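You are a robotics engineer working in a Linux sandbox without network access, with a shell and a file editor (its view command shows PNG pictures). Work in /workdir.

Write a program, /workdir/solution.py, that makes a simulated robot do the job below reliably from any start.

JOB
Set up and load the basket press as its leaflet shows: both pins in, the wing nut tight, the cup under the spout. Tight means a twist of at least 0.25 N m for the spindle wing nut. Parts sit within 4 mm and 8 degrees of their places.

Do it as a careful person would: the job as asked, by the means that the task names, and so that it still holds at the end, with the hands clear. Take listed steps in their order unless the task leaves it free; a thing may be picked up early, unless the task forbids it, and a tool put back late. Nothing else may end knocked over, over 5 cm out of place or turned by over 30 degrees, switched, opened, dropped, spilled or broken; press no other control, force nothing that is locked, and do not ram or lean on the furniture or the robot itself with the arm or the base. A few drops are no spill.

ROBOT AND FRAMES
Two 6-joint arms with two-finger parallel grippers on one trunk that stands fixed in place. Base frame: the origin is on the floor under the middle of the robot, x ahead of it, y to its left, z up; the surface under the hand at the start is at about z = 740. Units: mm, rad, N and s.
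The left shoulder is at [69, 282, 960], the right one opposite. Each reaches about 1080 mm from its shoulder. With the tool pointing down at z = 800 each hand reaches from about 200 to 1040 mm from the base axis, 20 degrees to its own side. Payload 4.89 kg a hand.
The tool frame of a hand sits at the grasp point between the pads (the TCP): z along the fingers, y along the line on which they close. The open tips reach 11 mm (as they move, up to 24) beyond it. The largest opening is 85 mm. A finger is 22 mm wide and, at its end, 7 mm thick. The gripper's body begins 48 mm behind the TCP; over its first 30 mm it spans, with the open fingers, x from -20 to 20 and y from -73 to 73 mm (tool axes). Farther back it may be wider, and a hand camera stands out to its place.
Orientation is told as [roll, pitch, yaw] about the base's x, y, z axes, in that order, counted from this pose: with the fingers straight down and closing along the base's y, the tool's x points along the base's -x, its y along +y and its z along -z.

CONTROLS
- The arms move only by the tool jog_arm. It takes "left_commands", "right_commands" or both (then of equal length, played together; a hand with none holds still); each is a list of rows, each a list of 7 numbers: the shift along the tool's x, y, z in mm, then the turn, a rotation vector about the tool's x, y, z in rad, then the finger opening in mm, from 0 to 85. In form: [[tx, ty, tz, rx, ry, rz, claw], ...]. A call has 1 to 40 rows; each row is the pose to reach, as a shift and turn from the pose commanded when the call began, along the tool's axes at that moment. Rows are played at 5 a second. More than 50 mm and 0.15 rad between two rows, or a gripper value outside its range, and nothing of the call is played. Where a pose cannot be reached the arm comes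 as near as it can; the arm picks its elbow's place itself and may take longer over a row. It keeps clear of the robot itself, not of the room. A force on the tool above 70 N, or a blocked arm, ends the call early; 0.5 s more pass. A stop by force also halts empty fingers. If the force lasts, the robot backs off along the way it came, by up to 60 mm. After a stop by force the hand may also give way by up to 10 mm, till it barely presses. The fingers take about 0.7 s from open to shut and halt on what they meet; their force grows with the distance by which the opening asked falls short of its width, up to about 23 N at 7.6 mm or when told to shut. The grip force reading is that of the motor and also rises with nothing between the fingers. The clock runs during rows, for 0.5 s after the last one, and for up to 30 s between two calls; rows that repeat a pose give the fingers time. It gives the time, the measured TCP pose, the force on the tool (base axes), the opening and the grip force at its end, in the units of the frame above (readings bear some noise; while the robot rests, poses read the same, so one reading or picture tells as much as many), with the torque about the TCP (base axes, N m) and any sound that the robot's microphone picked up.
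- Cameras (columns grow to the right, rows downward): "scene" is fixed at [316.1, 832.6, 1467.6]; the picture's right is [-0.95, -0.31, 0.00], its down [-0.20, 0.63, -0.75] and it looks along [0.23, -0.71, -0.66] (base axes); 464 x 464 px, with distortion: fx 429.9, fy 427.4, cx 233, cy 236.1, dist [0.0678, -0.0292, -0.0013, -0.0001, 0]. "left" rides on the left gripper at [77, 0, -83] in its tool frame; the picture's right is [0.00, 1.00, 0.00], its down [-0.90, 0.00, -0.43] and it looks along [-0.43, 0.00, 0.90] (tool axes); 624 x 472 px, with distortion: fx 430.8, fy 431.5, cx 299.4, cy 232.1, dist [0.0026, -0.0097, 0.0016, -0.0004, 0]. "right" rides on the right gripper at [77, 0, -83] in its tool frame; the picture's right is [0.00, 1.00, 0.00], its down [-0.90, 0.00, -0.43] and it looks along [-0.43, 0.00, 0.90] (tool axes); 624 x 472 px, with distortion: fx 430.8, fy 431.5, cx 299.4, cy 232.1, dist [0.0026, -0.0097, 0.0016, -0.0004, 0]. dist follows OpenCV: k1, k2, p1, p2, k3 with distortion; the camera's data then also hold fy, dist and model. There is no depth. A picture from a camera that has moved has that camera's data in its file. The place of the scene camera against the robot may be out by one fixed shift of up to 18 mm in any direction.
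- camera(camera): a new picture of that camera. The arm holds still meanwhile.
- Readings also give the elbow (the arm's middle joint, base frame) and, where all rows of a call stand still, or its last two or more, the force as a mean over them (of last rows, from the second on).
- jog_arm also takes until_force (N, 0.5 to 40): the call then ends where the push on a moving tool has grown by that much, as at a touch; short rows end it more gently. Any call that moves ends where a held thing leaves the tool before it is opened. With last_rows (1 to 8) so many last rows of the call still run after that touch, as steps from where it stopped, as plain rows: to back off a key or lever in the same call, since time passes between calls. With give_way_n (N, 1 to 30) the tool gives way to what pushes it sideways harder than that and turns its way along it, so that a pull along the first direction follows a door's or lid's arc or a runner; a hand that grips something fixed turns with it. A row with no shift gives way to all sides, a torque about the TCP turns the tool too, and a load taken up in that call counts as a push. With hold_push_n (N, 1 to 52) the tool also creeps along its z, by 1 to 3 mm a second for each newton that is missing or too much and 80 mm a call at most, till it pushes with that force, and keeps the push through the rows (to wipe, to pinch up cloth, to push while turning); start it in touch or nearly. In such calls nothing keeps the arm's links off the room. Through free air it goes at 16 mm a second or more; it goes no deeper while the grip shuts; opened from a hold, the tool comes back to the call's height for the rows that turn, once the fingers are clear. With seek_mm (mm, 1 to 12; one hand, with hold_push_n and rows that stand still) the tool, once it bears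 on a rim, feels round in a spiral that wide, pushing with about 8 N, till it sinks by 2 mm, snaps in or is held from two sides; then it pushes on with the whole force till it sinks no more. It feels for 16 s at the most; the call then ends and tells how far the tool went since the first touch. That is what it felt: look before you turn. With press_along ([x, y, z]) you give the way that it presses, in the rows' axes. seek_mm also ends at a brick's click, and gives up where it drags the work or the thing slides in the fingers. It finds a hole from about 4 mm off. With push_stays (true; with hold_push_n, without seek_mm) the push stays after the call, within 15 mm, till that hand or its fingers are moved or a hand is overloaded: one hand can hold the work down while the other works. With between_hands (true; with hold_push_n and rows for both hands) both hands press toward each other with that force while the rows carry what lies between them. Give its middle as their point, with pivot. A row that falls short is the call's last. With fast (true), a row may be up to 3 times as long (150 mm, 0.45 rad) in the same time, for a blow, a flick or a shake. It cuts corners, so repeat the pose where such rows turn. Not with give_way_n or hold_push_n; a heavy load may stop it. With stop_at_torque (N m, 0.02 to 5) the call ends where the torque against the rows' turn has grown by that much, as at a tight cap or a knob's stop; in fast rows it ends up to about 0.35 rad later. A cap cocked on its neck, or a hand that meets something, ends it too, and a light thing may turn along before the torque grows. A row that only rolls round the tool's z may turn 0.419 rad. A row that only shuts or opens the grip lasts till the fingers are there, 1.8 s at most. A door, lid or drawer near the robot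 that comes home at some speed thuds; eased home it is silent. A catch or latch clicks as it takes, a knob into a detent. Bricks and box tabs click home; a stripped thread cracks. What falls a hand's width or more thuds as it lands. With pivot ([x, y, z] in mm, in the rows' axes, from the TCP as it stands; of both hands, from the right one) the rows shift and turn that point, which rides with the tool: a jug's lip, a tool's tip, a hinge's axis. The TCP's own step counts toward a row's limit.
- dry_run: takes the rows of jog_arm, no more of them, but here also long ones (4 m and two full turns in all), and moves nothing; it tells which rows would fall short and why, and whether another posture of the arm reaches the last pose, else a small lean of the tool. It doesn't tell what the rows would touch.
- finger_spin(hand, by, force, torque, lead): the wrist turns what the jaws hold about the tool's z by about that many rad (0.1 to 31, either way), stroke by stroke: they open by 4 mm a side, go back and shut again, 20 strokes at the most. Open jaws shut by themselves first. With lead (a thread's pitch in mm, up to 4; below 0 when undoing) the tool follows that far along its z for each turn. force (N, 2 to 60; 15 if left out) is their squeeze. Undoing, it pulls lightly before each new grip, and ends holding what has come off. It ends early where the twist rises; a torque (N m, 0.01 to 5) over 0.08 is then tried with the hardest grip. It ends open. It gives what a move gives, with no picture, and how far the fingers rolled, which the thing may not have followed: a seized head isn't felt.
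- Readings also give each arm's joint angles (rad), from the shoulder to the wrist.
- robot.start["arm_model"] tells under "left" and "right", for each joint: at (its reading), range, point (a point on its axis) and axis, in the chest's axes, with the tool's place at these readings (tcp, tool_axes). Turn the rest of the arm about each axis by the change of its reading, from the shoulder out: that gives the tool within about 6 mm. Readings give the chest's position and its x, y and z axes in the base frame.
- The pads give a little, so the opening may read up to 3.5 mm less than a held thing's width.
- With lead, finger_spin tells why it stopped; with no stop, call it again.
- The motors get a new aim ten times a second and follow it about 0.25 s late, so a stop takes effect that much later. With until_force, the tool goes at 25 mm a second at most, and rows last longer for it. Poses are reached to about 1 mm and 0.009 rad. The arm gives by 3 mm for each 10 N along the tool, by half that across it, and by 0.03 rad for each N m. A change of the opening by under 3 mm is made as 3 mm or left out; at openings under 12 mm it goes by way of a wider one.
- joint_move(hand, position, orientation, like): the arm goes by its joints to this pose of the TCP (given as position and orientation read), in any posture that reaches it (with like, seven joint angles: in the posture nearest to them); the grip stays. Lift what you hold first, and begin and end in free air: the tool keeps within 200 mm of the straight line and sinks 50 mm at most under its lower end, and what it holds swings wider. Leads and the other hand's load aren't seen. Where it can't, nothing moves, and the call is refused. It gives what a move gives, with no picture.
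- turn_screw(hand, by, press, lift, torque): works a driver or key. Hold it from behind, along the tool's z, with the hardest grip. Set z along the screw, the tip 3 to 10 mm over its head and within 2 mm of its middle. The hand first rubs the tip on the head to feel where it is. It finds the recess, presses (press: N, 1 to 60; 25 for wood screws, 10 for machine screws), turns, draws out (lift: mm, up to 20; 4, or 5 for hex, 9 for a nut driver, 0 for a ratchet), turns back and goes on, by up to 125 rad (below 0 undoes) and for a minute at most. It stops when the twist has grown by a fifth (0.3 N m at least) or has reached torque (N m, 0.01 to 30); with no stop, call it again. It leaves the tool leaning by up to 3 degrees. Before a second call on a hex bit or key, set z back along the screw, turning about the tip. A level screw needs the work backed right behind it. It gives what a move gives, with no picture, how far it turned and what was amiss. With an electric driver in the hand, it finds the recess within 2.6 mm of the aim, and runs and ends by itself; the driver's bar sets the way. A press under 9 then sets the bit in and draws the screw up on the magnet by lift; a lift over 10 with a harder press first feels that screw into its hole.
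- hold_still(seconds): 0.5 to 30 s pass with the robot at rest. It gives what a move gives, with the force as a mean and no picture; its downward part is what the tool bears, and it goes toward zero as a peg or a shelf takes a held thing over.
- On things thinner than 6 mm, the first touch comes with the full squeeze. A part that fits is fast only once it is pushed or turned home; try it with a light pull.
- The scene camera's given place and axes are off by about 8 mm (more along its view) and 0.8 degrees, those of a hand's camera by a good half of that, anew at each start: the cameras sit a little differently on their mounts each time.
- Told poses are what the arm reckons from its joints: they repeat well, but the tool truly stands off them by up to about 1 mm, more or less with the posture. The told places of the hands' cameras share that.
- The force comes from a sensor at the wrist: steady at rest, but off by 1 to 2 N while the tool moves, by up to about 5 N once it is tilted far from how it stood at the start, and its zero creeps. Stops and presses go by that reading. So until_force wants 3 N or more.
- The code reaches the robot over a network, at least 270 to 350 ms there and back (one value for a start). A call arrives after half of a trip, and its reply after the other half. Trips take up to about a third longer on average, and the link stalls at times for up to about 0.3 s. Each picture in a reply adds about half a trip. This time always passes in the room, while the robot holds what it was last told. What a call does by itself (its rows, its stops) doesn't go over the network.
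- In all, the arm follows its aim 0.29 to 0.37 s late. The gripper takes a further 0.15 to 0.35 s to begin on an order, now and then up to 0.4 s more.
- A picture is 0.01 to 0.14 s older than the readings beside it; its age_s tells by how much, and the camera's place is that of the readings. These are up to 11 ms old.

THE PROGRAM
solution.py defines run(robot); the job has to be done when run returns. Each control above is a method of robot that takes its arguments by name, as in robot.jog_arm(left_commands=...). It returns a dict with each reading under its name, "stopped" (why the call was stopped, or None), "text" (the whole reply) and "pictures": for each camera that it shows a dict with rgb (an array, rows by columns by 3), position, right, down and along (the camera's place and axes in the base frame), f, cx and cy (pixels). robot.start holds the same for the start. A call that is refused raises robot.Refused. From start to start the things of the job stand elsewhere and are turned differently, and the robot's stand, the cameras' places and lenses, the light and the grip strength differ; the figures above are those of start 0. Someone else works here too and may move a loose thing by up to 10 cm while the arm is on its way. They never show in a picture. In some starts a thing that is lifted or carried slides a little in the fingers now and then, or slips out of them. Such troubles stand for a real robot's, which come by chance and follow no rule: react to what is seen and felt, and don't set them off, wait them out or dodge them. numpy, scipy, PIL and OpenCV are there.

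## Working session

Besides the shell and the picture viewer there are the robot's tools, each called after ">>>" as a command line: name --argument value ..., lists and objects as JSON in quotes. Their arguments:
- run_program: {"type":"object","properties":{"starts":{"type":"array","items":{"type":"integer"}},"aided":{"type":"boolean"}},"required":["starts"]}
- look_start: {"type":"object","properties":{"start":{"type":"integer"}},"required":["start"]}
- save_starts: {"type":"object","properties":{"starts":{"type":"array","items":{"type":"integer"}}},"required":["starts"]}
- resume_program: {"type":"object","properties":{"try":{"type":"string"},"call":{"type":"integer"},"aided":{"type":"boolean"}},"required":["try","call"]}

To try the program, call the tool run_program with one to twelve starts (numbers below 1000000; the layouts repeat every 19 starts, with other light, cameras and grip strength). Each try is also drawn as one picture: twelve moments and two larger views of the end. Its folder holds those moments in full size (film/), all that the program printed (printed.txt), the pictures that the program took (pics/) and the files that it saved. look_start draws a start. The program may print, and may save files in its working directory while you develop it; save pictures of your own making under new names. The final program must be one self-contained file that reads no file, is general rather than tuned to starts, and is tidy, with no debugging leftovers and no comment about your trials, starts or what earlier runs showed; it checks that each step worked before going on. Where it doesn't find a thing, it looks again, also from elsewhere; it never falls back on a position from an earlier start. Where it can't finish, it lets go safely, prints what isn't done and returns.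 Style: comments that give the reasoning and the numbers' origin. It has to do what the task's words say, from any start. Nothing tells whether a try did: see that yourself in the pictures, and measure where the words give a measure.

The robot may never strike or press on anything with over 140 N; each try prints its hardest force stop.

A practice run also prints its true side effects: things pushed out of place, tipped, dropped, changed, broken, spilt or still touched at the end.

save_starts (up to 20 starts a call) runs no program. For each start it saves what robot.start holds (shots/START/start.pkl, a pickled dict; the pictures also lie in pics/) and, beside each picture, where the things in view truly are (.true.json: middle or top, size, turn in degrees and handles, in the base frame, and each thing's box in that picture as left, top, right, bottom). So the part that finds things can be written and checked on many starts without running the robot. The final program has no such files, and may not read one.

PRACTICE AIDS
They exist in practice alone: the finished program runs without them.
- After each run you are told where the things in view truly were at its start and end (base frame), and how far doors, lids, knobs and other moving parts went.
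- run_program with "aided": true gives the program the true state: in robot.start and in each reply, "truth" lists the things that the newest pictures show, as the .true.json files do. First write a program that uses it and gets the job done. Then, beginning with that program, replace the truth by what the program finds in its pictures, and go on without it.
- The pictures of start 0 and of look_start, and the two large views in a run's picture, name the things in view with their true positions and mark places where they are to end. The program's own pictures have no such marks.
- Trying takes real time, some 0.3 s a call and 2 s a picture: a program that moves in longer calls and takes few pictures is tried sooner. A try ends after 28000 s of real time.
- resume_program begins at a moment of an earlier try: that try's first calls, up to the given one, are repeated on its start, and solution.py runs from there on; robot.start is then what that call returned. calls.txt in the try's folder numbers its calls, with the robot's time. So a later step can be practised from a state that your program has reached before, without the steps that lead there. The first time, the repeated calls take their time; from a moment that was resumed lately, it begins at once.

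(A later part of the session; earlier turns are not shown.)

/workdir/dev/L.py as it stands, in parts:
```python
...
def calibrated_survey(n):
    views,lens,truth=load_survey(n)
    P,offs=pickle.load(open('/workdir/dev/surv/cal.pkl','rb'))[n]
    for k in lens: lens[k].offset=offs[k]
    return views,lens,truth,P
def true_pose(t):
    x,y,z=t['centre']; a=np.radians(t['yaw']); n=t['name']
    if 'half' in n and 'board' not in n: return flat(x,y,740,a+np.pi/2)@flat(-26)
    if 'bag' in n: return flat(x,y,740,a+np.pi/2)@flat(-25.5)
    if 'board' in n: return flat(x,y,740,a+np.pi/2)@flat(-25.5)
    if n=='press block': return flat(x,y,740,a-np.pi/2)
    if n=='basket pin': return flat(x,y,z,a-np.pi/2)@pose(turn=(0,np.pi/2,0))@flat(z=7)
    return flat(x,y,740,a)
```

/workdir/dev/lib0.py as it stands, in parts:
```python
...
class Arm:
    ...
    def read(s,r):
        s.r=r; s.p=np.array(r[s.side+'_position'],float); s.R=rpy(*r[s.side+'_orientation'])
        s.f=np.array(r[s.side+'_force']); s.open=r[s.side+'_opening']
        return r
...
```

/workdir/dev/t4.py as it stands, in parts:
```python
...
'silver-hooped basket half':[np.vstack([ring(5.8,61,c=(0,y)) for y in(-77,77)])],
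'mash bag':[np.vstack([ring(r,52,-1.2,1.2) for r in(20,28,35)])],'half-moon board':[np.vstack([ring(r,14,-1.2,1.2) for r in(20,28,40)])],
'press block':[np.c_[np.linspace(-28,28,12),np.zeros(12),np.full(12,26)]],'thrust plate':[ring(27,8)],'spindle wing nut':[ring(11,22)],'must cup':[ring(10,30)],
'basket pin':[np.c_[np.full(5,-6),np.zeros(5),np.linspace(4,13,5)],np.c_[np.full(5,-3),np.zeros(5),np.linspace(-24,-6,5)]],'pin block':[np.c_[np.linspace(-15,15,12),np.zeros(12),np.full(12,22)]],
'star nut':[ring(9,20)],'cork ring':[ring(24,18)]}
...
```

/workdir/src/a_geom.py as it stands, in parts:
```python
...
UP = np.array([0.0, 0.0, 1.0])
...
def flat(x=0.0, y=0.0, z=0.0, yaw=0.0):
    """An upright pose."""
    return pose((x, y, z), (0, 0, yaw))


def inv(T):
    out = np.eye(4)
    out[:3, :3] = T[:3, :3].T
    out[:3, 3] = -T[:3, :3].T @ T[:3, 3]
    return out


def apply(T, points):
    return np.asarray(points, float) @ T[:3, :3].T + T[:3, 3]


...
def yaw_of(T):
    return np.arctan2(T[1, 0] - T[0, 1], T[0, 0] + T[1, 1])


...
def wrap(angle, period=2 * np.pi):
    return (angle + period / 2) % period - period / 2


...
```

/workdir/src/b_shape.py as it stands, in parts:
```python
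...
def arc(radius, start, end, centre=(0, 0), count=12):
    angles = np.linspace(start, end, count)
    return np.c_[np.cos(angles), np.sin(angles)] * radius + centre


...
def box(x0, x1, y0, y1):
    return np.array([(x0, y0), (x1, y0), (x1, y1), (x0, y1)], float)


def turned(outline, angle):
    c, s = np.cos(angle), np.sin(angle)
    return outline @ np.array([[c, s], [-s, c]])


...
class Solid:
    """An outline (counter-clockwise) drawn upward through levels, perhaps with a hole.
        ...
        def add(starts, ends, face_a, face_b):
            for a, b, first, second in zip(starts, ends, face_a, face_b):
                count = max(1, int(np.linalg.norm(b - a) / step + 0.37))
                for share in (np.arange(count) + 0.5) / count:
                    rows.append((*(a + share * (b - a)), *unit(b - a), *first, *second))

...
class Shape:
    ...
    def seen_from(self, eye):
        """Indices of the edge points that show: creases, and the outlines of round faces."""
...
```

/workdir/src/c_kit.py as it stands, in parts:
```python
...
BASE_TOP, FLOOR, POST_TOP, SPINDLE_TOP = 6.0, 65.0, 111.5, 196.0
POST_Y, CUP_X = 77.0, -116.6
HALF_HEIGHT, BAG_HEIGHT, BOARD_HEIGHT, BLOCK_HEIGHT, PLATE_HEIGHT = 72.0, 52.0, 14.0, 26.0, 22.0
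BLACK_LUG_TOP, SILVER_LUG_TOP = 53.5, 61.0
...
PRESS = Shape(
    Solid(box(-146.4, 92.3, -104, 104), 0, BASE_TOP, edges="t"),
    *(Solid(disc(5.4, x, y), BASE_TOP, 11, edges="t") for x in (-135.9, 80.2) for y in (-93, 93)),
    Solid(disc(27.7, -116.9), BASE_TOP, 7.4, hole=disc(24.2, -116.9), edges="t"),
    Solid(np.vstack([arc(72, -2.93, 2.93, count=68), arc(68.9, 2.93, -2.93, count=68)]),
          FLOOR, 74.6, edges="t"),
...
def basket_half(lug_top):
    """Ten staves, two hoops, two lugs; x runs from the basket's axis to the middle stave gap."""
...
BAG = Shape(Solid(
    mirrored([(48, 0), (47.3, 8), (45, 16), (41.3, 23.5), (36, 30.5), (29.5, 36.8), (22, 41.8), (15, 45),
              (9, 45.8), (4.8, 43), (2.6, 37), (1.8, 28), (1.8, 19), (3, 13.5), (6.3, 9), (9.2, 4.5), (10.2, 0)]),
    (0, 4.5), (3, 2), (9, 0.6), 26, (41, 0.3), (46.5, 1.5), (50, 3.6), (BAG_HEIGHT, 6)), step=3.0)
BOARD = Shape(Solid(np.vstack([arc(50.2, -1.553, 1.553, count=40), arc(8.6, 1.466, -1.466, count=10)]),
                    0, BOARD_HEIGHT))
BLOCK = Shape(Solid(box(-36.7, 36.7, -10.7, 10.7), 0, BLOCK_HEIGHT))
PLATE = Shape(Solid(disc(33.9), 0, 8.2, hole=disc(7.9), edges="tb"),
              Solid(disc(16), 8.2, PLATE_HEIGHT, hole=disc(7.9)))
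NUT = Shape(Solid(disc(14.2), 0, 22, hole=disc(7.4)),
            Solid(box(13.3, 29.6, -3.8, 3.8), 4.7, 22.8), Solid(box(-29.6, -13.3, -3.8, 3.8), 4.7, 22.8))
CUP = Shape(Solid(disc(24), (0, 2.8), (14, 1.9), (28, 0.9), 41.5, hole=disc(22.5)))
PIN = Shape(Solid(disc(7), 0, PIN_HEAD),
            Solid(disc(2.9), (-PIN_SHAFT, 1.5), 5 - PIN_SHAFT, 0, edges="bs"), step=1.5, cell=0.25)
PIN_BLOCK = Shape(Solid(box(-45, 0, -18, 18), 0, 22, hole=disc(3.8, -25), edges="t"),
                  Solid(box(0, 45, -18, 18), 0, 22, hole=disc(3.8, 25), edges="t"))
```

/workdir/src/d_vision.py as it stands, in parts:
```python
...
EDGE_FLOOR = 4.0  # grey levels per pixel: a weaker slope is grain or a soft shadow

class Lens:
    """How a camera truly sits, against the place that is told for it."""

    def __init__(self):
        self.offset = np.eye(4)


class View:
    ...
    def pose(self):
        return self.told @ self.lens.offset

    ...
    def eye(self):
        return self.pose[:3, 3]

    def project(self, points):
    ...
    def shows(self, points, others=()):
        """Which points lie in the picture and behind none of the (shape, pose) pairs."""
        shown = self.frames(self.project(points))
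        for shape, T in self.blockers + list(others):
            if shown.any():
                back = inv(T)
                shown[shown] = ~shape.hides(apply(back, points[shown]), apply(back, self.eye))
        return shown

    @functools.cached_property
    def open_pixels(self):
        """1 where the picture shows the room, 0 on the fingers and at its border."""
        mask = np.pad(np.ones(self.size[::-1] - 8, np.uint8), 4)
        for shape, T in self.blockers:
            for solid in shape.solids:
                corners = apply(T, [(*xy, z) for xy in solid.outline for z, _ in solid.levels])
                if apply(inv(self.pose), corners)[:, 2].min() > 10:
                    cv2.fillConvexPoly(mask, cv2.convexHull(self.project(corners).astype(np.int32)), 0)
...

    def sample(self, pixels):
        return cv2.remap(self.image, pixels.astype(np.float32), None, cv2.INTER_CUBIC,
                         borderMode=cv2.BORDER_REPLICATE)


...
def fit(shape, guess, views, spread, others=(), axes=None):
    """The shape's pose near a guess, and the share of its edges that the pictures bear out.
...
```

View /workdir/view/a.png

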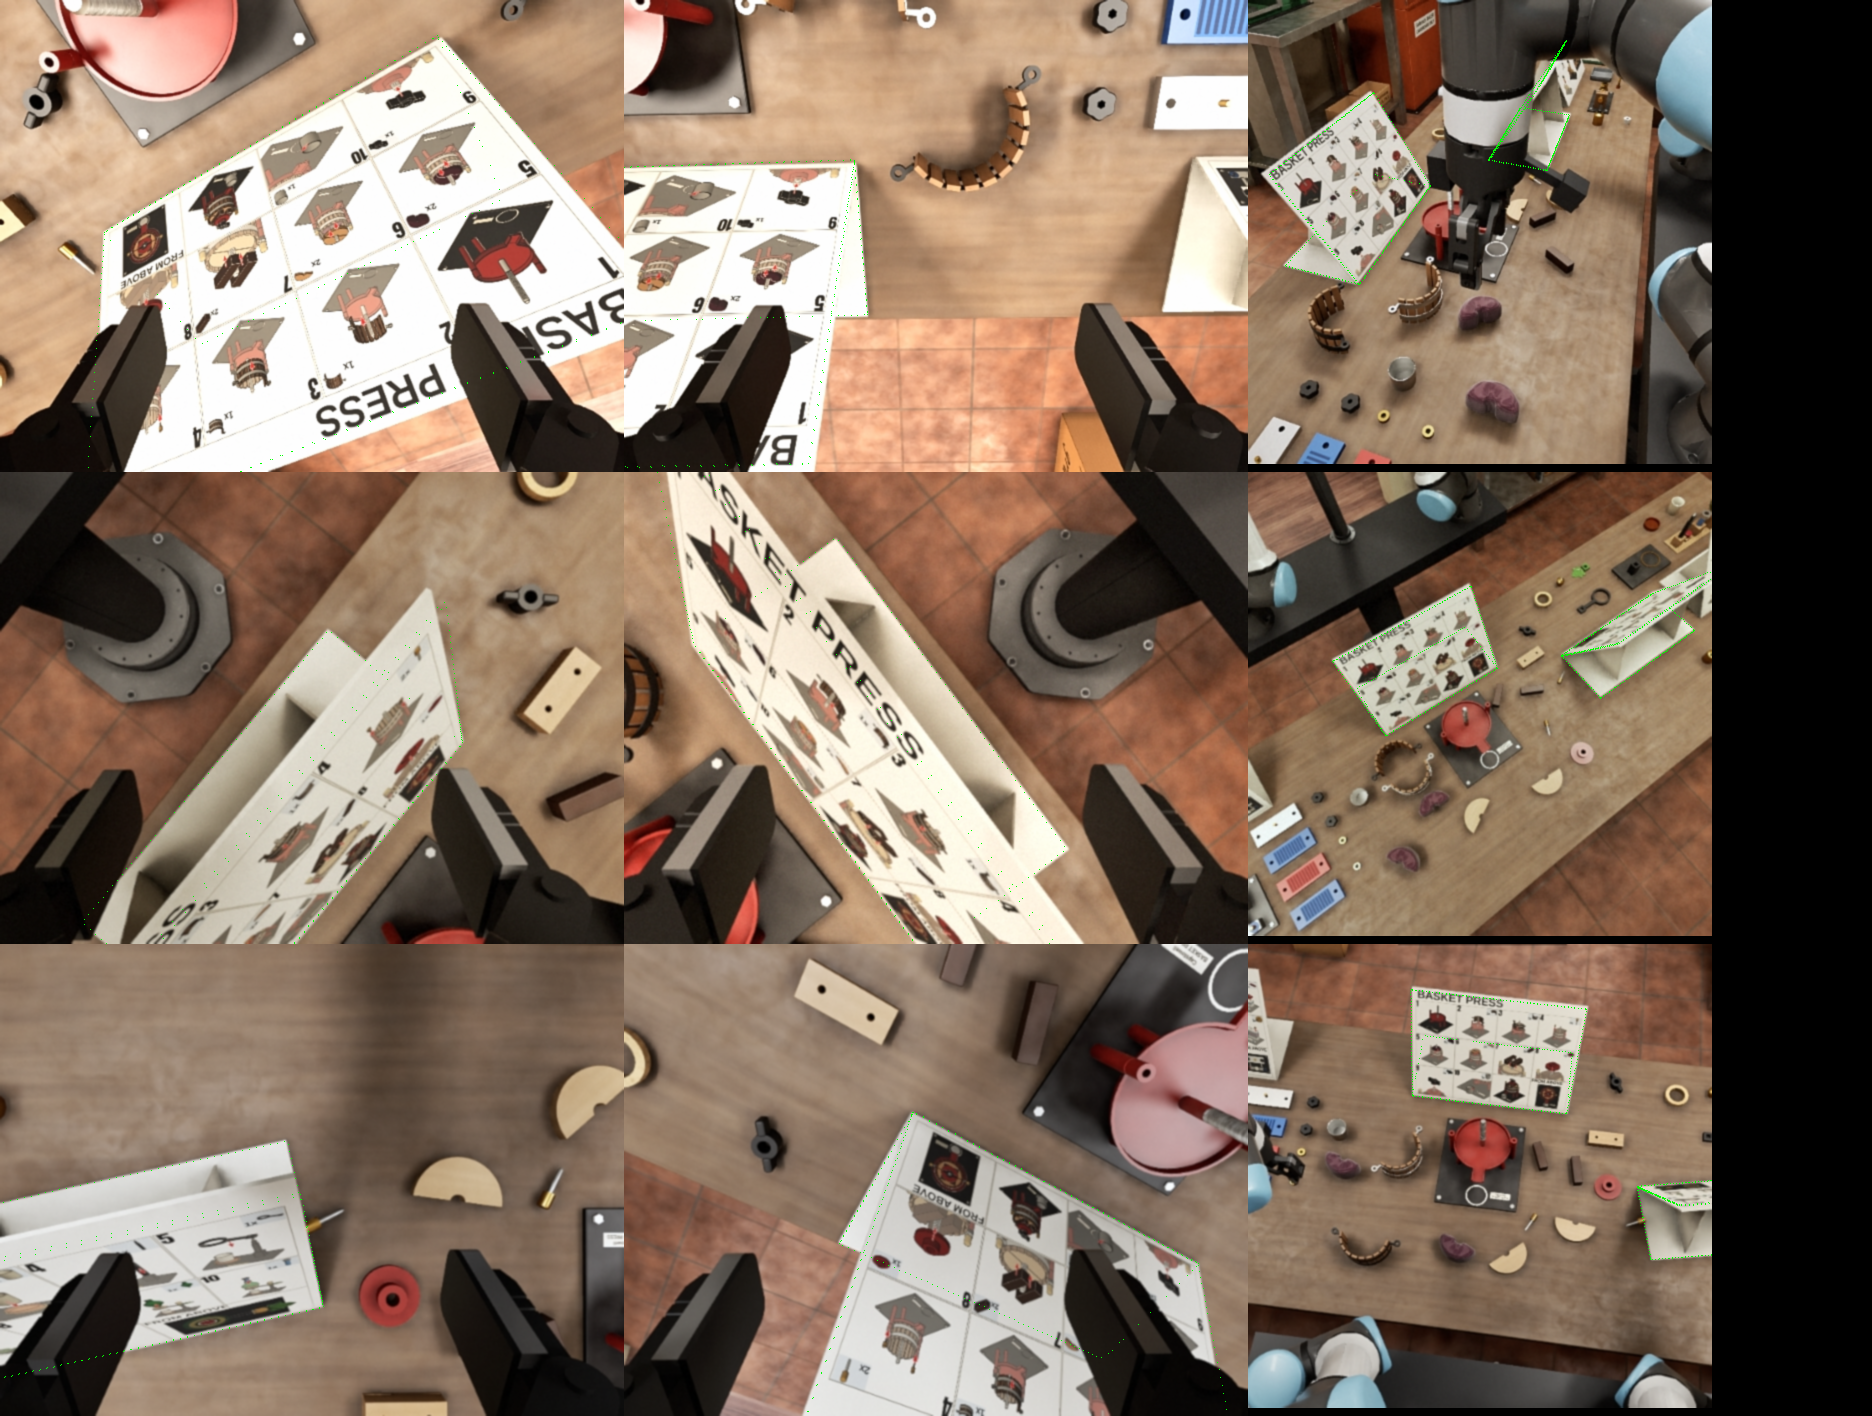

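```bash
cd /workdir; python - <<'E'
s=open('/workdir/src/c_kit.py').read()
s=s.rstrip('\n')+'''
# A leaflet's easel, drawn lying on its side: a panel that leans back by 30 degrees, a foot
# plate, and the room between them, where its struts stand.
EASEL = Shape(Solid(np.array([(0, 0), (3, 0), (152, 264), (150, 265)], float), -210, 210),
              Solid(box(0, 193, 0, 2), -210, 210),
              Solid(np.array([(3, 0), (193, 0), (151, 262)], float), -195, 195, edges=""), step=8, cell=1.0)


'''
open('/workdir/src/c_kit.py','w').write(s)
s=open('/workdir/src/d_vision.py').read()
s=s.replace('''class Lens:
    """How a camera truly sits, against the place that is told for it."""

    def __init__(self):
        self.offset = np.eye(4)
''','''def tint(colour):
    """Brightness, redness and blueness as logarithms, so that light and cast only add to them."""
    red, green, blue = np.moveaxis(np.log(np.maximum(colour, 0) + 8.0), -1, 0)
    return np.stack([(red + green + blue) / 3, red - green, blue - green], -1)


class Lens:
    """How a camera truly sits, against the place that is told for it, and how it sees the table."""

    def __init__(self):
        self.offset, self.wood = np.eye(4), np.zeros(3)
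''')
a=s.index('    @functools.cached_property'); b=s.index('    def sample(self')
s=s[:a]+'''    def open_pixels(self, others=()):
        """A mask of the picture without its border, the fingers and the given (shape, pose) pairs."""
        mask = np.pad(np.ones(self.size[::-1] - 2, np.uint8), 1)
        for shape, T in self.blockers + list(others):
            for solid in shape.solids:
                corners = apply(T, [(*xy, z) for xy in solid.outline for z, _ in solid.levels])
                rods = np.linspace(corners[:, None], corners[None], 5).reshape(-1, 3)
                ahead = rods[apply(inv(self.pose), rods)[:, 2] > 10]
                if len(ahead):
                    pixels = np.clip(self.project(ahead), -2e4, 2e4).astype(np.int32)
                    cv2.fillConvexPoly(mask, cv2.convexHull(pixels), 0)
        return cv2.erode(mask, np.ones((7, 7), np.uint8))

    def tints(self, points):
        """The tints at rows of points, against the table's."""
        return tint(self.sample(self.project(points))) - self.lens.wood

'''+s[b:]
open('/workdir/src/d_vision.py','w').write(s)
E
cat > src/e_find.py <<'E'
# --------------------------------------------------------------------------------------
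# Finding: the pictures are laid out as maps of level planes, and each kind's outline is
# slid and turned over the maps of the heights at which its edges lie.
# --------------------------------------------------------------------------------------
class Kind:
    """A sort of thing: its shape, how it rests on the table, and how often it repeats in a turn.

    patches: points on it, with the tint that they show against the table's and its scatter.
    """

    def __init__(self, name, shape, patches, repeats=1, rest=np.eye(4), cell=2.0):
        self.name, self.shape, self.patches = name, shape, patches
        self.repeats, self.rest, self.cell = repeats, rest, cell
        seen = shape.seen_from(apply(inv(rest), 3000 * UP))
        points, along = apply(rest, shape.points[seen]), shape.along[seen] @ rest[:3, :3].T
        points[:, 2] = np.round(points[:, 2] / (3 * cell)) * 3 * cell
        share = (points[:, 2] == points[:, 2:]).mean(1)
        keep = (np.abs(along[:, 2]) < 0.5) & (share > 0.1)  # level edges, at the main heights
        self.points, self.headings = points[keep], np.arctan2(along[keep, 1], along[keep, 0])

    def likeness(self, poses, views, others=()):
        """From 0 to 1 for each pose: how well the colours there suit this kind."""
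        poses, result = np.array(poses), 1.0
        for spots, middle, scatter in self.patches:
            points = np.einsum("nij,kj->nki", poses[:, :3, :3], spots) + poses[:, None, :3, 3]
            total, count = np.zeros((2, len(poses)))
            for view in views:
                seen = cv2.remap(view.open_pixels(others), view.project(points).astype(np.float32), None,
                                 cv2.INTER_NEAREST).all(1)
                misfit = (((np.median(view.tints(points), 1) - middle) / scatter) ** 2).sum(1)
                total, count = total + seen / (1 + misfit / 9) ** 2, count + seen
            result = result * total / np.maximum(count, 1)
        return result ** (1 / len(self.patches))


def ring(radius, z, sweep=np.pi, y=0.0, count=10):
    return np.c_[arc(radius, -sweep, sweep, (0, y), count), np.full(count, z)]


def half_kind(name, lug_top, lug_tint):
    lugs = np.vstack([ring(5.8, lug_top, y=y) for y in (-POST_Y, POST_Y)])
    return Kind(name, basket_half(lug_top), [(lugs, lug_tint, (0.2, 0.06, 0.06))], cell=3.0)


# The tints are medians over hand pictures in many lights. Glossy things scatter widely.
GREY, GREY_SCATTER = (-0.18, 0.13), (0.05, 0.05)
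BLACK_HALF = half_kind("black-hooped half", BLACK_LUG_TOP, (-0.35, -0.11, 0.11))
SILVER_HALF = half_kind("silver-hooped half", SILVER_LUG_TOP, (0.55, -0.2, 0.17))
MASH_BAG = Kind("mash bag", BAG, [(ring(radius, BAG_HEIGHT, 1.1), (-0.3, 0.2, 0.27), (0.2, 0.07, 0.04))
                                  for radius in (20, 36)], cell=3.0)
HALF_MOON = Kind("half-moon board", BOARD, [(ring(30, BOARD_HEIGHT, 1.3), (0.45, -0.12, 0), (0.17, 0.06, 0.08))], cell=3.0)
PRESS_BLOCK = Kind("press block", BLOCK, [(np.linspace((-28, 0, 26), (28, 0, 26), 9), (-0.15, -0.04, 0.06), (0.35, 0.08, 0.06))], 2)
THRUST_PLATE = Kind("thrust plate", PLATE, [(ring(27, 8), (0.1, 0.38, 0.11), (0.35, 0.22, 0.05))], 0)
WING_NUT = Kind("wing nut", NUT, [(ring(11, 22), (-0.3, *GREY), (0.35, *GREY_SCATTER))], 2)
MUST_CUP = Kind("cup", CUP, [(ring(12, 32), (0.2, *GREY), (0.3, *GREY_SCATTER))], 0)
BASKET_PIN = Kind("pin", PIN, [(np.linspace((-2, -4, 9), (-2, 4, 9), 7), (0.2, 0, -0.45), (0.3, 0.1, 0.17)),
                               (np.linspace((0, 0, -24), (0, 0, -6), 7), (0.45, *GREY), (0.3, *GREY_SCATTER))],
                  rest=pose((0, 0, 7), (0, np.pi / 2, 0)))
PIN_HOLDER = Kind("pin block", PIN_BLOCK, [(ring(12, 22), (0.42, -0.1, -0.03), (0.17, 0.06, 0.08))], 2)
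THE_PRESS = Kind("press", PRESS, [(ring(40, FLOOR), (0.1, 0.4, 0.11), (0.4, 0.3, 0.08))], cell=5.0)
EASEL_REST = pose((-96.5, 0, 0), (np.pi / 2, 0, 0))


def best_turns(maps, points, values, cell, period):
    """Slide and turn points over the maps of their heights; per cell, the best sum and its yaw.

    values(yaw) gives the vector that each point is multiplied with.
    """
    radius = np.linalg.norm(points[:, :2], axis=1).max()
    half, turns = int(radius / cell) + 2, int(period * radius / (2 * cell)) + 1
    maps = {z: cv2.copyMakeBorder(field, *[half] * 4, cv2.BORDER_CONSTANT) for z, field in maps.items()}
    best, best_yaw = -np.inf, 0.0
    for yaw in np.arange(turns) * period / turns:
        cells, weights, score = np.rint(turned(points[:, :2], yaw) / cell).astype(int) + half, values(yaw), 0
        for z, field in maps.items():
            pattern, here = np.zeros((2 * half + 1, 2 * half + 1, *field.shape[2:]), np.float32), points[:, 2] == z
            np.add.at(pattern, tuple(cells[here].T), weights[here])
            score = score + cv2.matchTemplate(field, pattern, cv2.TM_CCORR) / len(points)
        best, best_yaw = np.maximum(best, score), np.where(score > best, yaw, best_yaw)
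    return best, best_yaw


class Chart:
    """Bird's-eye maps of the part of the table between two corners, made from several views."""

    def __init__(self, views, low, high, table, others=()):
        self.views, self.low, self.high, self.table, self.others = views, low, high, table, others
        self.masks = [view.open_pixels(others) for view in views]
        self.layers = {}

    def grid(self, cell, height=0.0):
        x, y = np.meshgrid(*(np.arange(self.low[k], self.high[k], cell) for k in (0, 1)), indexing="ij")
        return np.dstack([x, y, np.full(x.shape, self.table + height)])

    def laid_out(self, images, cell, height):
        """Each view's image on the plane at that height, and where on it the view has sight."""
        points = self.grid(cell, height)
        for view, image, mask in zip(self.views, images, self.masks):
            pixels = view.project(points).astype(np.float32)
            blur = 0.35 * cell * view.focal[0] / max(view.eye[2] - points[0, 0, 2], 100)
            yield (cv2.remap(cv2.GaussianBlur(image, (0, 0), blur), pixels, None, cv2.INTER_LINEAR),
                   cv2.erode(cv2.remap(mask, pixels, None, cv2.INTER_NEAREST), None))

    def edges(self, cell, height):
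        """Per cell the edge there, as a vector at twice its angle and at most 1 long."""
        if (cell, height) not in self.layers:
            total, count = 0, 0
            for colour, seen in self.laid_out([view.image for view in self.views], cell, height):
                x, y = (cv2.Sobel(colour, -1, *order, scale=1 / 8) for order in ((0, 1), (1, 0)))
                edge = np.dstack([(y * y - x * x).sum(2), -2 * (x * y).sum(2)])
                edge /= np.linalg.norm(edge, axis=2, keepdims=True) + (2.5 * EDGE_FLOOR) ** 2
                total, count = total + edge * seen[..., None], count + seen[..., None]
            self.layers[cell, height] = (total / np.maximum(count, 1)).astype(np.float32)
        return self.layers[cell, height]

    def matches(self, kind, count):
        """The likeliest poses of a kind on the table, by edges and colour."""
        def doubled(yaw):
            return np.c_[np.cos(2 * (kind.headings + yaw)), np.sin(2 * (kind.headings + yaw))]

        maps = {z: self.edges(kind.cell, z) for z in set(kind.points[:, 2])}
        best, yaws = best_turns(maps, kind.points, doubled, kind.cell, kind.repeats and 2 * np.pi / kind.repeats)
        peaks = np.nonzero((best == ndimage.maximum_filter(best, 3)) & (best > 0.08))
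        poses = [flat(*place, yaw) @ kind.rest for place, yaw in zip(self.grid(kind.cell)[peaks], yaws[peaks])]
        if not poses:
            return []
        scores = best[peaks] * kind.likeness(poses, self.views, self.others)
        return [(poses[k], scores[k]) for k in np.argsort(-scores)[:count]]

    def easel(self):
        """The pose of an easel that covers the most white paper and the least of anything else."""
        cell, images = 10.0, []
        for view in self.views:
            bright, red, blue = np.moveaxis(tint(view.image) - view.lens.wood, -1, 0)
            paper = ((bright > 0.1) & (red < -0.14) & (blue > 0.09)).astype(np.uint8)
            paper = cv2.morphologyEx(paper, cv2.MORPH_OPEN, np.ones((3, 3), np.uint8))
            paper = cv2.morphologyEx(paper, cv2.MORPH_CLOSE, cv2.getStructuringElement(cv2.MORPH_ELLIPSE, (45, 45)))
            images.append(2.5 * paper.astype(np.float32) - 1.5)
        spots = [(x, 0) for x in range(10, 190, 35)] + [(z * 150 / 265, z) for z in (40, 80, 120, 160, 200, 250)]
        points = np.round(apply(EASEL_REST, [(x, z, y) for x, z in spots for y in range(-200, 201, 20)]))
        maps = {z: sum(votes * seen for votes, seen in self.laid_out(images, cell, z)) for z in set(points[:, 2])}
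        best, yaws = best_turns(maps, points, lambda yaw: np.ones(len(points)), cell, 2 * np.pi)
        peak = np.unravel_index(best.argmax(), best.shape)
        return flat(*self.grid(cell)[peak], yaws[peak]) @ EASEL_REST, best[peak]


def learn_wood(views, table):
    """Note each camera's tint of the table, which fills most of what it sees."""
    spots = np.array([(x, y, table) for x in range(400, 900, 10) for y in range(-450, 450, 10)])
    for lens in {view.lens for view in views}:
        seen = [view.sample(view.project(spots)[None])[0][view.shows(spots)] for view in views if view.lens is lens]
        lens.wood = tint(np.median(np.vstack(seen), 0))


E
cat > dev/t6.py <<'E'
exec(open('/workdir/dev/L.py').read())
out={}
for n in range(19):
    views,lens,truth,P=calibrated_survey(n); t=time.time()
    learn_wood(views,740)
    E=[]; line=''
    for k in range(5):
        T,s=Chart(views,(200,-1000),(1300,1000),740,E).easel()
        if s<0.03: line+=f' stop {s:.2f}'; break
        U,sup=fit(EASEL,T,views,(8,8,.01,1e-5,1e-5,.04),E)
        F=U@inv(EASEL_REST)
        d=min((np.hypot(*(F[:2,3]-t_['centre'][:2])),round(np.degrees(wrap(yaw_of(F)-np.radians(t_['yaw']+90))))) for t_ in truth if 'leaflet' in t_['name'])
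        line+=f' | {F[:2,3].round()} {np.degrees(yaw_of(F)):.0f} s{s:.2f} sup{sup:.2f}'+(f' err{d[0]:.0f},{d[1]}' if d[0]<150 else '')
        E.append((EASEL,U))
    print(n,line,round(time.time()-t,1))
E
python dev/t6.py
```

```text
0  | [879.  65.] 0 s3.80 sup0.75 err2,-1 | [ 567. -559.] 180 s0.61 sup0.45 err4,0 | [782. 731.] 108 s0.21 sup0.21 stop 0.02 3.1
1  | [880. -41.] -0 s3.69 sup0.78 err1,0 | [851. 628.] 103 s0.38 sup0.22 | [ 571. -660.] -0 s0.28 sup0.53 err0,180 stop 0.01 2.8
2  | [539. -56.] 179 s3.74 sup0.69 err2,1 | [829. 560.] 0 s1.42 sup0.72 err1,0 | [ 839. -716.] -103 s0.40 sup0.31 | [805. 902.] -1 s0.12 sup0.62 stop 0.03 3.3
3  | [861. 162.] 1 s3.51 sup0.78 err1,0 | [ 572. -511.] 0 s0.42 sup0.60 err1,-180 | [871. 900.] -179 s0.04 sup0.65 | [795. 781.] -74 s0.03 sup0.25 stop 0.02 3.5
4  | [880.  10.] 0 s3.66 sup0.82 err1,0 | [ 571. -610.] -0 s0.49 sup0.52 err0,180 | [800. 664.] 102 s0.37 sup0.24 stop 0.00 2.9
5  | [1070.  -81.] -2 s2.34 sup0.59 err10,0 | [ 769. -660.] 180 s0.30 sup0.75 err2,0 | [1076.  749.] -1 s0.03 sup0.75 stop 0.01 2.8
6  | [870.  15.] -1 s3.83 sup0.79 err1,0 | [ 570. -610.] -0 s0.58 sup0.61 err1,180 | [789. 717.] 124 s0.25 sup0.46 | [908. 798.] 171 s0.04 sup0.26 stop 0.01 3.6
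7  | [868.  60.] -1 s3.76 sup0.79 err1,0 | [ 572. -560.] 0 s0.47 sup0.65 err1,-180 | [823. 736.] 90 s0.31 sup0.56 | [818. 735.] 91 s0.04 sup0.48 | [818. 735.] 91 s0.04 sup0.48 3.6
8  | [873.  76.] -0 s2.98 sup0.73 err3,0 | [ 573. -508.] -180 s0.81 sup0.65 err3,0 | [870. 854.] 123 s0.79 sup0.45 | [522. 859.] -164 s0.23 sup0.35 | [899. 899.] 173 s0.04 sup0.49 3.6
9  | [865.  86.] 1 s3.75 sup0.59 err3,-1 | [ 571. -507.] 180 s0.66 sup0.73 err3,0 | [843. 825.] 115 s0.22 sup0.48 | [752. 782.] -90 s0.05 sup0.57 stop 0.03 3.6
10  | [930.  10.] 0 s3.30 sup0.80 err1,0 | [837. 708.] 121 s0.85 sup0.49 | [ 622. -611.] 180 s0.47 sup0.78 err2,0 | [983. 798.] 158 s0.07 sup0.25 stop 0.02 3.4
11  | [955.  38.] 180 s2.87 sup0.66 err2,180 | [1011.   38.] 180 s0.60 sup0.33 err58,180 | [ 672. -560.] -180 s0.54 sup0.83 err1,0 | [892. 765.] 115 s0.19 sup0.19 | [1184.   74.] -116 s0.04 sup0.27 3.5
12  | [981. 110.] -180 s2.70 sup0.64 err2,-180 | [ 673. -510.] -180 s0.63 sup0.74 err2,0 | [1083.  113.] -177 s0.61 sup0.37 err104,-177 | [944. 769.] 105 s0.10 sup0.20 stop 0.02 3.6
13  | [918. 164.] -3 s3.06 sup0.79 err3,0 | [ 623. -510.] -180 s0.81 sup0.75 err2,0 stop 0.03 2.2
14  | [930. 109.] -0 s2.96 sup0.83 err1,0 | [ 597. -522.] -168 s0.65 sup0.77 err1,0 | [855. 769.] 102 s0.34 sup0.23 stop 0.03 2.8
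15  | [881.  25.] -0 s3.37 sup0.79 err2,0 | [ 572. -609.] 0 s0.35 sup0.50 err1,-180 | [822. 681.] 107 s0.28 sup0.18 stop 0.01 2.9
16  | [914.  35.] 3 s3.27 sup0.57 err6,1 | [ 622. -559.] 180 s0.51 sup0.83 err1,0 | [876. 717.] 102 s0.33 sup0.22 stop 0.02 2.6
17  | [879.  60.] 0 s3.67 sup0.80 err0,0 | [ 571. -559.] -0 s0.52 sup0.61 err1,180 | [815. 731.] 107 s0.06 sup0.13 stop 0.02 2.6
18  | [879. -66.] 2 s3.58 sup0.78 err2,0 | [871. 574.] -65 s0.39 sup0.23 | [ 571. -661.] -0 s0.33 sup0.58 err1,180 | [942. 817.] 110 s0.04 sup0.26 stop 0.01 3.2
```

```bash
cd /workdir; python - <<'E'
s=open('/workdir/src/e_find.py').read()
a=s.index('    def easel(self):'); b=s.index('def learn_wood')
s=s[:a]+'''    def easels(self, count):
        """Poses of an easel that cover the most white paper and the least of table and floor."""
        cell, images = 10.0, []
        for view in self.views:
            bright, red, blue = np.moveaxis(tint(view.image) - view.lens.wood, -1, 0)
            paper, warm = (bright > 0.1) & (red < -0.14) & (blue > 0.09), (red > -0.08) & (blue < 0.07)
            images.append(np.float32(paper - 3.0 * warm))
        spots = [(x, 0) for x in range(10, 190, 35)] + [(z * 150 / 265, z) for z in (40, 80, 120, 160, 200, 250)]
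        points = np.round(apply(EASEL_REST, [(x, z, y) for x, z in spots for y in range(-200, 201, 20)]))
        maps = {z: sum(votes * seen for votes, seen in self.laid_out(images, cell, z)) for z in set(points[:, 2])}
        best, yaws = best_turns(maps, points, lambda yaw: np.ones(len(points)), cell, 2 * np.pi)
        peaks = np.nonzero((best == ndimage.maximum_filter(best, 7)) & (best > 0.03))
        poses = [flat(*place, yaw) for place, yaw in zip(self.grid(cell)[peaks], yaws[peaks])]
        return [(poses[k],best[peaks][k]) for k in np.argsort(-best[peaks])[:count]]


'''+s[b:]
open('/workdir/src/e_find.py','w').write(s)
E
cat > dev/t6.py <<'E'
exec(open('/workdir/dev/L.py').read())
out={}
for n in range(19):
    views,lens,truth,P=calibrated_survey(n); t=time.time()
    learn_wood(views,740)
    E=[]; line=''
    for k in range(4):
        c=Chart(views,(200,-1000),(1300,1000),740,E).easels(3)
        if not c: break
        fs=[(*fit(EASEL,T@flat(yaw=a)@EASEL_REST,views[:-1],(10,10,.01,1e-5,1e-5,.05),E),s) for T,s in c for a in (0,np.pi) if s>0.5*c[0][1]]
        U,sup,s=max(fs,key=lambda f:f[1])
        F=U@inv(EASEL_REST)
        d=min((np.hypot(*(F[:2,3]-t_['centre'][:2])),round(np.degrees(wrap(yaw_of(F)-np.radians(t_['yaw']+90))))) for t_ in truth if 'leaflet' in t_['name'])
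        line+=f' | {F[:2,3].round()} {np.degrees(yaw_of(F)):.0f} s{s:.2f} sup{sup:.2f}'+(f' err{d[0]:.0f},{d[1]}' if d[0]<150 else '')
        E.append((EASEL,U))
    print(n,line,round(time.time()-t,1))
E
python dev/t6.py
```

```text
0  | [930.  73.] 19 s1.41 sup0.22 err53,18 | [ 571. -559.] 180 s0.32 sup0.80 err1,0 | [876. 850.] 180 s0.07 sup0.70 | [904.  68.] -172 s0.09 sup0.26 err26,-173 2.7
1  | [880. -41.] -0 s1.74 sup0.76 err1,0 | [876. 751.] -0 s0.19 sup0.80 | [ 571. -660.] -0 s0.31 sup0.75 err0,180 2.5
2  | [829. 560.] 0 s1.12 sup0.77 err0,0 | [539. -56.] 179 s1.54 sup0.66 err2,1 | [812. 871.] -175 s0.05 sup0.54 | [1010. -822.] -177 s0.03 sup0.65 2.6
3  | [861. 162.] 1 s1.58 sup0.77 err1,0 | [ 572. -510.] -180 s0.50 sup0.73 err1,0 | [871. 900.] -179 s0.03 sup0.67 2.4
4  | [880.  10.] 0 s1.57 sup0.81 err1,0 | [ 571. -610.] 180 s0.36 sup0.79 err0,0 | [874. 799.] -180 s0.14 sup0.72 | [788. 798.] 1 s0.06 sup0.49 2.4
5  | [1061.  -81.] -2 s1.14 sup0.79 err1,0 | [ 771. -660.] 180 s0.32 sup0.73 err0,0 1.7
6  | [870.  15.] -1 s1.96 sup0.80 err1,0 | [ 570. -610.] 180 s0.50 sup0.76 err1,0 | [875. 801.] -1 s0.09 sup0.70 | [789. 799.] 1 s0.05 sup0.50 2.6
7  | [940.  58.] 179 s1.90 sup0.37 err73,180 | [ 572. -561.] -180 s0.49 sup0.77 err1,0 | [868.  60.] -1 s0.26 sup0.77 err1,0 | [989. 736.] -90 s0.15 sup0.77 3.1
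8  | [873.  76.] -0 s1.31 sup0.70 err3,0 | [ 573. -507.] -180 s0.62 sup0.60 err3,0 | [920. 901.] -29 s0.51 sup0.12 2.4
9  | [865.  86.] 1 s1.36 sup0.55 err3,-1 | [ 571. -508.] 180 s0.58 sup0.70 err2,0 | [867. 899.] 1 s0.12 sup0.72 | [779. 895.] 3 s0.04 sup0.42 2.6
10  | [930.  10.] 0 s1.70 sup0.80 err1,0 | [ 622. -611.] 180 s0.32 sup0.77 err2,0 | [999. 805.] -59 s0.35 sup0.76 | [927. 800.] -1 s0.05 sup0.70 2.3
11  | [955.  38.] -0 s1.31 sup0.84 err2,0 | [ 672. -560.] -180 s0.38 sup0.85 err1,0 | [1018.  848.] 123 s0.07 sup0.56 | [889. 848.] 1 s0.03 sup0.49 2.6
12  | [981. 110.] 0 s1.36 sup0.80 err3,0 | [ 673. -510.] -180 s0.39 sup0.80 err2,0 | [753. 852.] -179 s0.03 sup0.50 | [860. 787.] 90 s0.04 sup0.67 2.5
13  | [918. 164.] -3 s1.67 sup0.81 err2,0 | [ 623. -510.] -180 s0.71 sup0.78 err2,0 1.8
14  | [930. 109.] -0 s1.59 sup0.81 err1,0 | [ 597. -522.] -168 s0.63 sup0.75 err1,0 | [923. 899.] 0 s0.14 sup0.67 | [731. 855.] -16 s0.08 sup0.30 2.4
15  | [881.  25.] -0 s1.31 sup0.82 err2,0 | [ 572. -653.] -180 s0.28 sup0.55 err43,0 | [875. 800.] -180 s0.10 sup0.77 | [793. 800.] -0 s0.04 sup0.45 2.6
16  | [910.  35.] 2 s1.68 sup0.82 err2,0 | [ 622. -559.] 180 s0.35 sup0.85 err2,0 | [925. 851.] -180 s0.11 sup0.65 | [726. 802.] 1 s0.04 sup0.51 2.4
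17  | [879.  60.] 0 s1.82 sup0.79 err0,0 | [ 571. -559.] -180 s0.51 sup0.79 err1,0 | [872. 850.] -179 s0.04 sup0.71 | [675. 813.] -15 s0.04 sup0.21 2.5
18  | [879. -66.] 2 s1.74 sup0.79 err2,0 | [ 571. -662.] 180 s0.21 sup0.76 err2,0 | [875. 749.] -0 s0.20 sup0.73 2.6
```

```bash
cd /workdir; python - <<'E'
s=open('/workdir/src/e_find.py').read()
a=s.index('        spots = [(x, 0) for x'); b=s.index('        peaks = np.nonzero((best == ndimage.maximum_filter(best, 7))')
s=s[:a]+'''        spots = [(x, 0) for x in range(10, 190, 35)] + [(z * 150 / 265, z) for z in (40, 80, 120, 160, 200, 250)]
        on = [(x, z, y) for x, z in spots for y in range(-200, 201, 20)]
        beside = [(x, 0, y) for x in (-15, 208) for y in range(-200, 201, 20)]
        beside += [(x, z, y) for x, z in spots for y in (-225, 225)]
        points, signs = np.round(apply(EASEL_REST, on + beside)), np.repeat((1, -1), (len(on), len(beside)))
        maps = {z: np.clip(sum(votes * seen for votes, seen in self.laid_out(images, cell, z)), -1, 1)
                for z in set(points[:, 2])}
        best, yaws = best_turns(maps, points, lambda yaw: signs, cell, 2 * np.pi)
'''+s[b:]
s=s.replace("np.float32(paper - 3.0 * warm)","np.float32(paper - 2.0 * warm)")
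open('/workdir/src/e_find.py','w').write(s)
E
python dev/t6.py
```

```text
0  | [ 571. -559.] 180 s0.44 sup0.80 err1,0 | [879.  65.] 0 s0.64 sup0.79 err2,-1 | [779. 716.] 98 s0.13 sup0.22 | [ 663. -711.] -103 s0.13 sup0.16 3.5
1  | [880. -41.] -0 s0.69 sup0.76 err1,0 | [988. 637.] -90 s0.22 sup0.67 | [ 571. -655.] 180 s0.29 sup0.46 err5,0 | [880. -41.] -0 s0.10 sup0.77 err1,0 3.7
2  | [829. 560.] 0 s0.78 sup0.77 err0,0 | [539. -56.] 179 s0.74 sup0.66 err2,1 | [ 748. -799.] -0 s0.13 sup0.48 | [829. 560.] 0 s0.10 sup0.78 err1,0 3.8
3  | [861. 162.] 1 s0.70 sup0.77 err1,0 | [ 572. -510.] -180 s0.50 sup0.73 err1,0 | [861. 162.] 1 s0.11 sup0.77 err1,0 | [861. 162.] 1 s0.11 sup0.77 err1,0 4.4
4  | [880.  10.] 0 s0.71 sup0.81 err1,0 | [ 571. -610.] 180 s0.35 sup0.79 err0,0 | [874. 799.] -180 s0.14 sup0.71 | [880.  10.] 0 s0.10 sup0.81 err1,0 4.5
5  | [1061.  -81.] -2 s0.63 sup0.79 err1,0 | [ 771. -660.] 180 s0.28 sup0.73 err0,0 | [1061.  -81.] -2 s0.10 sup0.79 err1,0 | [1061.  -81.] -2 s0.10 sup0.79 err1,0 3.5
6  | [870.  15.] -1 s0.70 sup0.79 err1,0 | [ 570. -610.] 180 s0.41 sup0.76 err1,0 | [987. 686.] -90 s0.13 sup0.75 | [870.  15.] -1 s0.11 sup0.79 err1,0 3.5
7  | [ 572. -561.] -180 s0.46 sup0.77 err1,0 | [868.  60.] -1 s0.68 sup0.77 err1,0 | [743. 688.] -90 s0.14 sup0.44 | [ 572. -561.] -180 s0.10 sup0.77 err1,0 3.4
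8  | [873.  76.] -0 s0.65 sup0.70 err3,0 | [ 573. -507.] -180 s0.55 sup0.60 err3,0 | [901. 859.] 144 s0.46 sup0.12 | [873.  76.] -0 s0.10 sup0.70 err3,0 3.5
9  | [ 571. -508.] 180 s0.55 sup0.70 err2,0 | [863.  86.] 2 s0.68 sup0.54 err2,0 | [867. 899.] 1 s0.14 sup0.70 | [ 571. -508.] 180 s0.10 sup0.69 err2,0 3.1
10  | [930.  10.] 0 s0.65 sup0.80 err1,0 | [896. 674.] 105 s0.31 sup0.22 | [ 622. -611.] 180 s0.29 sup0.77 err1,0 | [930.  10.] 0 s0.10 sup0.80 err1,0 3.3
11  | [955.  38.] -0 s0.59 sup0.84 err2,0 | [ 672. -560.] -180 s0.39 sup0.85 err1,0 | [923. 689.] -89 s0.11 sup0.55 | [ 672. -560.] -180 s0.10 sup0.85 err1,0 3.1
12  | [981. 110.] 0 s0.61 sup0.80 err3,0 | [ 673. -510.] -180 s0.38 sup0.80 err2,0 | [981. 110.] 0 s0.11 sup0.80 err3,0 | [981. 110.] 0 s0.11 sup0.80 err3,0 3.5
13  | [918. 164.] -3 s0.68 sup0.81 err2,0 | [ 623. -510.] -180 s0.51 sup0.78 err2,0 | [918. 164.] -3 s0.10 sup0.81 err2,0 | [918. 164.] -3 s0.10 sup0.81 err2,0 3.5
14  | [930. 109.] -0 s0.66 sup0.81 err1,0 | [ 597. -522.] -168 s0.49 sup0.76 err1,0 | [867. 780.] 94 s0.17 sup0.32 | [930. 109.] -0 s0.10 sup0.81 err1,0 3.2
15  | [881.  25.] -0 s0.70 sup0.82 err2,0 | [ 572. -610.] -180 s0.29 sup0.75 err1,0 | [901. 648.] 93 s0.15 sup0.26 | [881.  25.] -0 s0.12 sup0.82 err2,0 3.5
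16  | [910.  35.] 2 s0.64 sup0.82 err2,0 | [ 622. -559.] 180 s0.41 sup0.85 err2,0 | [791. 689.] -90 s0.13 sup0.50 | [ 622. -559.] 180 s0.09 sup0.85 err2,0 3.2
17  | [879.  60.] 0 s0.68 sup0.79 err0,0 | [ 571. -559.] -180 s0.43 sup0.79 err1,0 | [ 571. -559.] -180 s0.09 sup0.79 err1,0 | [ 571. -559.] -180 s0.09 sup0.79 err1,0 4.4
18  | [879. -66.] 2 s0.67 sup0.79 err2,0 | [ 571. -662.] 180 s0.25 sup0.76 err2,0 | [988. 635.] -90 s0.22 sup0.69 | [879. -66.] 2 s0.10 sup0.79 err2,0 3.5
```

```bash
cd /workdir; cat > dev/t3.py <<'E'
exec(open('/workdir/dev/L.py').read())
KS={'black-hooped basket half':BLACK_HALF,'silver-hooped basket half':SILVER_HALF,
'mash bag':MASH_BAG,'half-moon board':HALF_MOON,'press block':PRESS_BLOCK,'thrust plate':THRUST_PLATE,
'spindle wing nut':WING_NUT,'must cup':MUST_CUP,'basket pin':BASKET_PIN,'pin block':PIN_HOLDER}
res={k:[] for k in KS}
for n in map(int,sys.argv[1:]):
    views,lens,truth,P=calibrated_survey(n); t=time.time(); learn_wood(views,740)
    E=[(EASEL,flat(*t['centre'][:2],740,np.radians(t['yaw']+90))@EASEL_REST) for t in truth if 'leaflet' in t['name']]
    ch=Chart(views[:-1],(250,-650),(1150,650),740,E)
    for name,K in KS.items():
        t0=time.time()
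        m=ch.matches(K,60); t1=time.time()-t0
        tp=[true_pose(t_) for t_ in truth if t_['name']==name]
        def ok(T):
            for U in tp:
                d=np.linalg.norm(apply(T,K.shape.middle)[:2]-apply(U,K.shape.middle)[:2])
                a=yaw_of(T@inv(K.rest))-yaw_of(U@inv(K.rest))
                if d<8 and (K.repeats==0 or abs(wrap(a,2*np.pi/K.repeats))<0.3): return True
        out=[]
        for T,s in m:
            if all(np.linalg.norm(apply(T,K.shape.middle)-apply(U,K.shape.middle))>30 for U,_ in out): out.append((T,s))
        res[name].append(f"{n}:"+' '.join(f"{'*' if ok(T) else ''}{s*100:.0f}" for T,s in out[:len(tp)+1]))
    print(n,round(time.time()-t),end='; ')
print()
for k,v in res.items(): print(k,' | '.join(v))
E
(python dev/t3.py 0 1 2 3 4 5 6 7 8 9 > /tmp/a.txt &  python dev/t3.py 10 11 12 13 14 15 16 17 18 > /tmp/b.txt; wait); cat /tmp/a.txt /tmp/b.txt
```

```text
0 19; 1 19; 2 19; 3 20; 4 20; 5 20; 6 19; 7 20; 8 21; 9 20; 
black-hooped basket half 0:*27 23 | 1:*34 22 | 2:*32 20 | 3:*24 15 | 4:*31 13 | 5:*28 19 | 6:*22 13 | 7:19 11 | 8:*25 15 | 9:*26 14
silver-hooped basket half 0:*31 12 | 1:*33 20 | 2:*36 15 | 3:*35 14 | 4:*37 14 | 5:*35 14 | 6:*36 22 | 7:*38 12 | 8:*29 10 | 9:*31 6
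mash bag 0:*55 *36 25 | 1:*39 *35 19 | 2:33 29 16 | 3:*41 34 18 | 4:*60 *39 7 | 5:*36 *34 25 | 6:*47 *36 17 | 7:*38 *36 12 | 8:*45 *38 18 | 9:*55 *31 15
half-moon board 0:*59 *50 32 | 1:*71 *67 48 | 2:*75 *63 33 | 3:*53 *39 29 | 4:*70 *52 29 | 5:*70 *67 44 | 6:*79 *62 35 | 7:*55 *50 26 | 8:*62 *51 33 | 9:*65 *48 31
press block 0:51 46 *41 | 1:*62 *48 43 | 2:51 *51 *51 | 3:42 *42 *41 | 4:51 47 41 | 5:50 48 *46 | 6:*60 43 40 | 7:*61 48 *43 | 8:*46 *40 38 | 9:43 38 *33
thrust plate 0:*35 18 | 1:*45 22 | 2:*32 24 | 3:*26 17 | 4:*54 24 | 5:*69 25 | 6:*53 24 | 7:*39 22 | 8:*53 19 | 9:*37 18
spindle wing nut 0:*46 24 | 1:*50 29 | 2:*39 25 | 3:*35 25 | 4:*51 27 | 5:*41 22 | 6:*50 29 | 7:*47 26 | 8:*38 24 | 9:*33 24
must cup 0:*76 26 | 1:*73 27 | 2:*87 23 | 3:*55 20 | 4:*69 31 | 5:*66 27 | 6:*80 30 | 7:*61 23 | 8:*65 22 | 9:*78 20
basket pin 0:*54 *37 19 | 1:*58 *50 24 | 2:*55 *41 18 | 3:*51 *39 19 | 4:*41 *38 21 | 5:*54 *35 21 | 6:*58 *51 21 | 7:*58 *46 21 | 8:*45 *44 19 | 9:*30 *28 19
pin block 0:*43 28 | 1:*67 35 | 2:*53 26 | 3:*35 26 | 4:*53 26 | 5:*62 24 | 6:*62 26 | 7:*42 26 | 8:*33 22 | 9:*36 22
10 19; 11 19; 12 19; 13 20; 14 20; 15 20; 16 19; 17 20; 18 21; 
black-hooped basket half 10:*18 10 | 11:*31 14 | 12:*16 15 | 13:*23 10 | 14:*21 12 | 15:*31 14 | 16:*26 17 | 17:*31 24 | 18:*29 16
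silver-hooped basket half 10:20 15 | 11:*36 13 | 12:*33 12 | 13:*36 12 | 14:*32 17 | 15:*29 19 | 16:*33 12 | 17:*28 12 | 18:*39 20
mash bag 10:*48 *40 8 | 11:*40 27 16 | 12:*37 *28 10 | 13:*37 *37 11 | 14:*37 28 10 | 15:*36 *33 10 | 16:*45 *45 27 | 17:*41 39 38 | 18:*47 *40 20
half-moon board 10:*76 *70 41 | 11:*64 *53 39 | 12:*68 *59 38 | 13:*64 *60 39 | 14:*63 *53 35 | 15:*69 *59 44 | 16:*71 *60 37 | 17:*68 *66 31 | 18:*67 *62 47
press block 10:*60 *52 42 | 11:*47 *46 46 | 12:*40 32 *32 | 13:*58 *39 36 | 14:*44 *41 35 | 15:42 38 37 | 16:*53 *51 41 | 17:*54 *49 42 | 18:48 *48 44
thrust plate 10:*49 12 | 11:*53 18 | 12:*56 14 | 13:*46 17 | 14:*37 16 | 15:*34 26 | 16:*38 16 | 17:*58 15 | 18:*63 24
spindle wing nut 10:*44 31 | 11:*34 26 | 12:*47 34 | 13:*42 29 | 14:*49 29 | 15:*43 25 | 16:*43 32 | 17:*44 27 | 18:*42 27
must cup 10:*70 29 | 11:*74 23 | 12:*66 22 | 13:*66 29 | 14:*76 22 | 15:*71 27 | 16:*72 23 | 17:*52 23 | 18:*60 26
basket pin 10:*65 *63 21 | 11:*49 *48 22 | 12:47 *46 24 | 13:*48 *46 22 | 14:*57 *43 20 | 15:*42 *39 21 | 16:*51 *49 20 | 17:*66 *56 20 | 18:*50 *41 24
pin block 10:*59 25 | 11:*47 22 | 12:*59 25 | 13:*59 25 | 14:*49 25 | 15:*68 26 | 16:*54 26 | 17:*50 25 | 18:*61 26
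```

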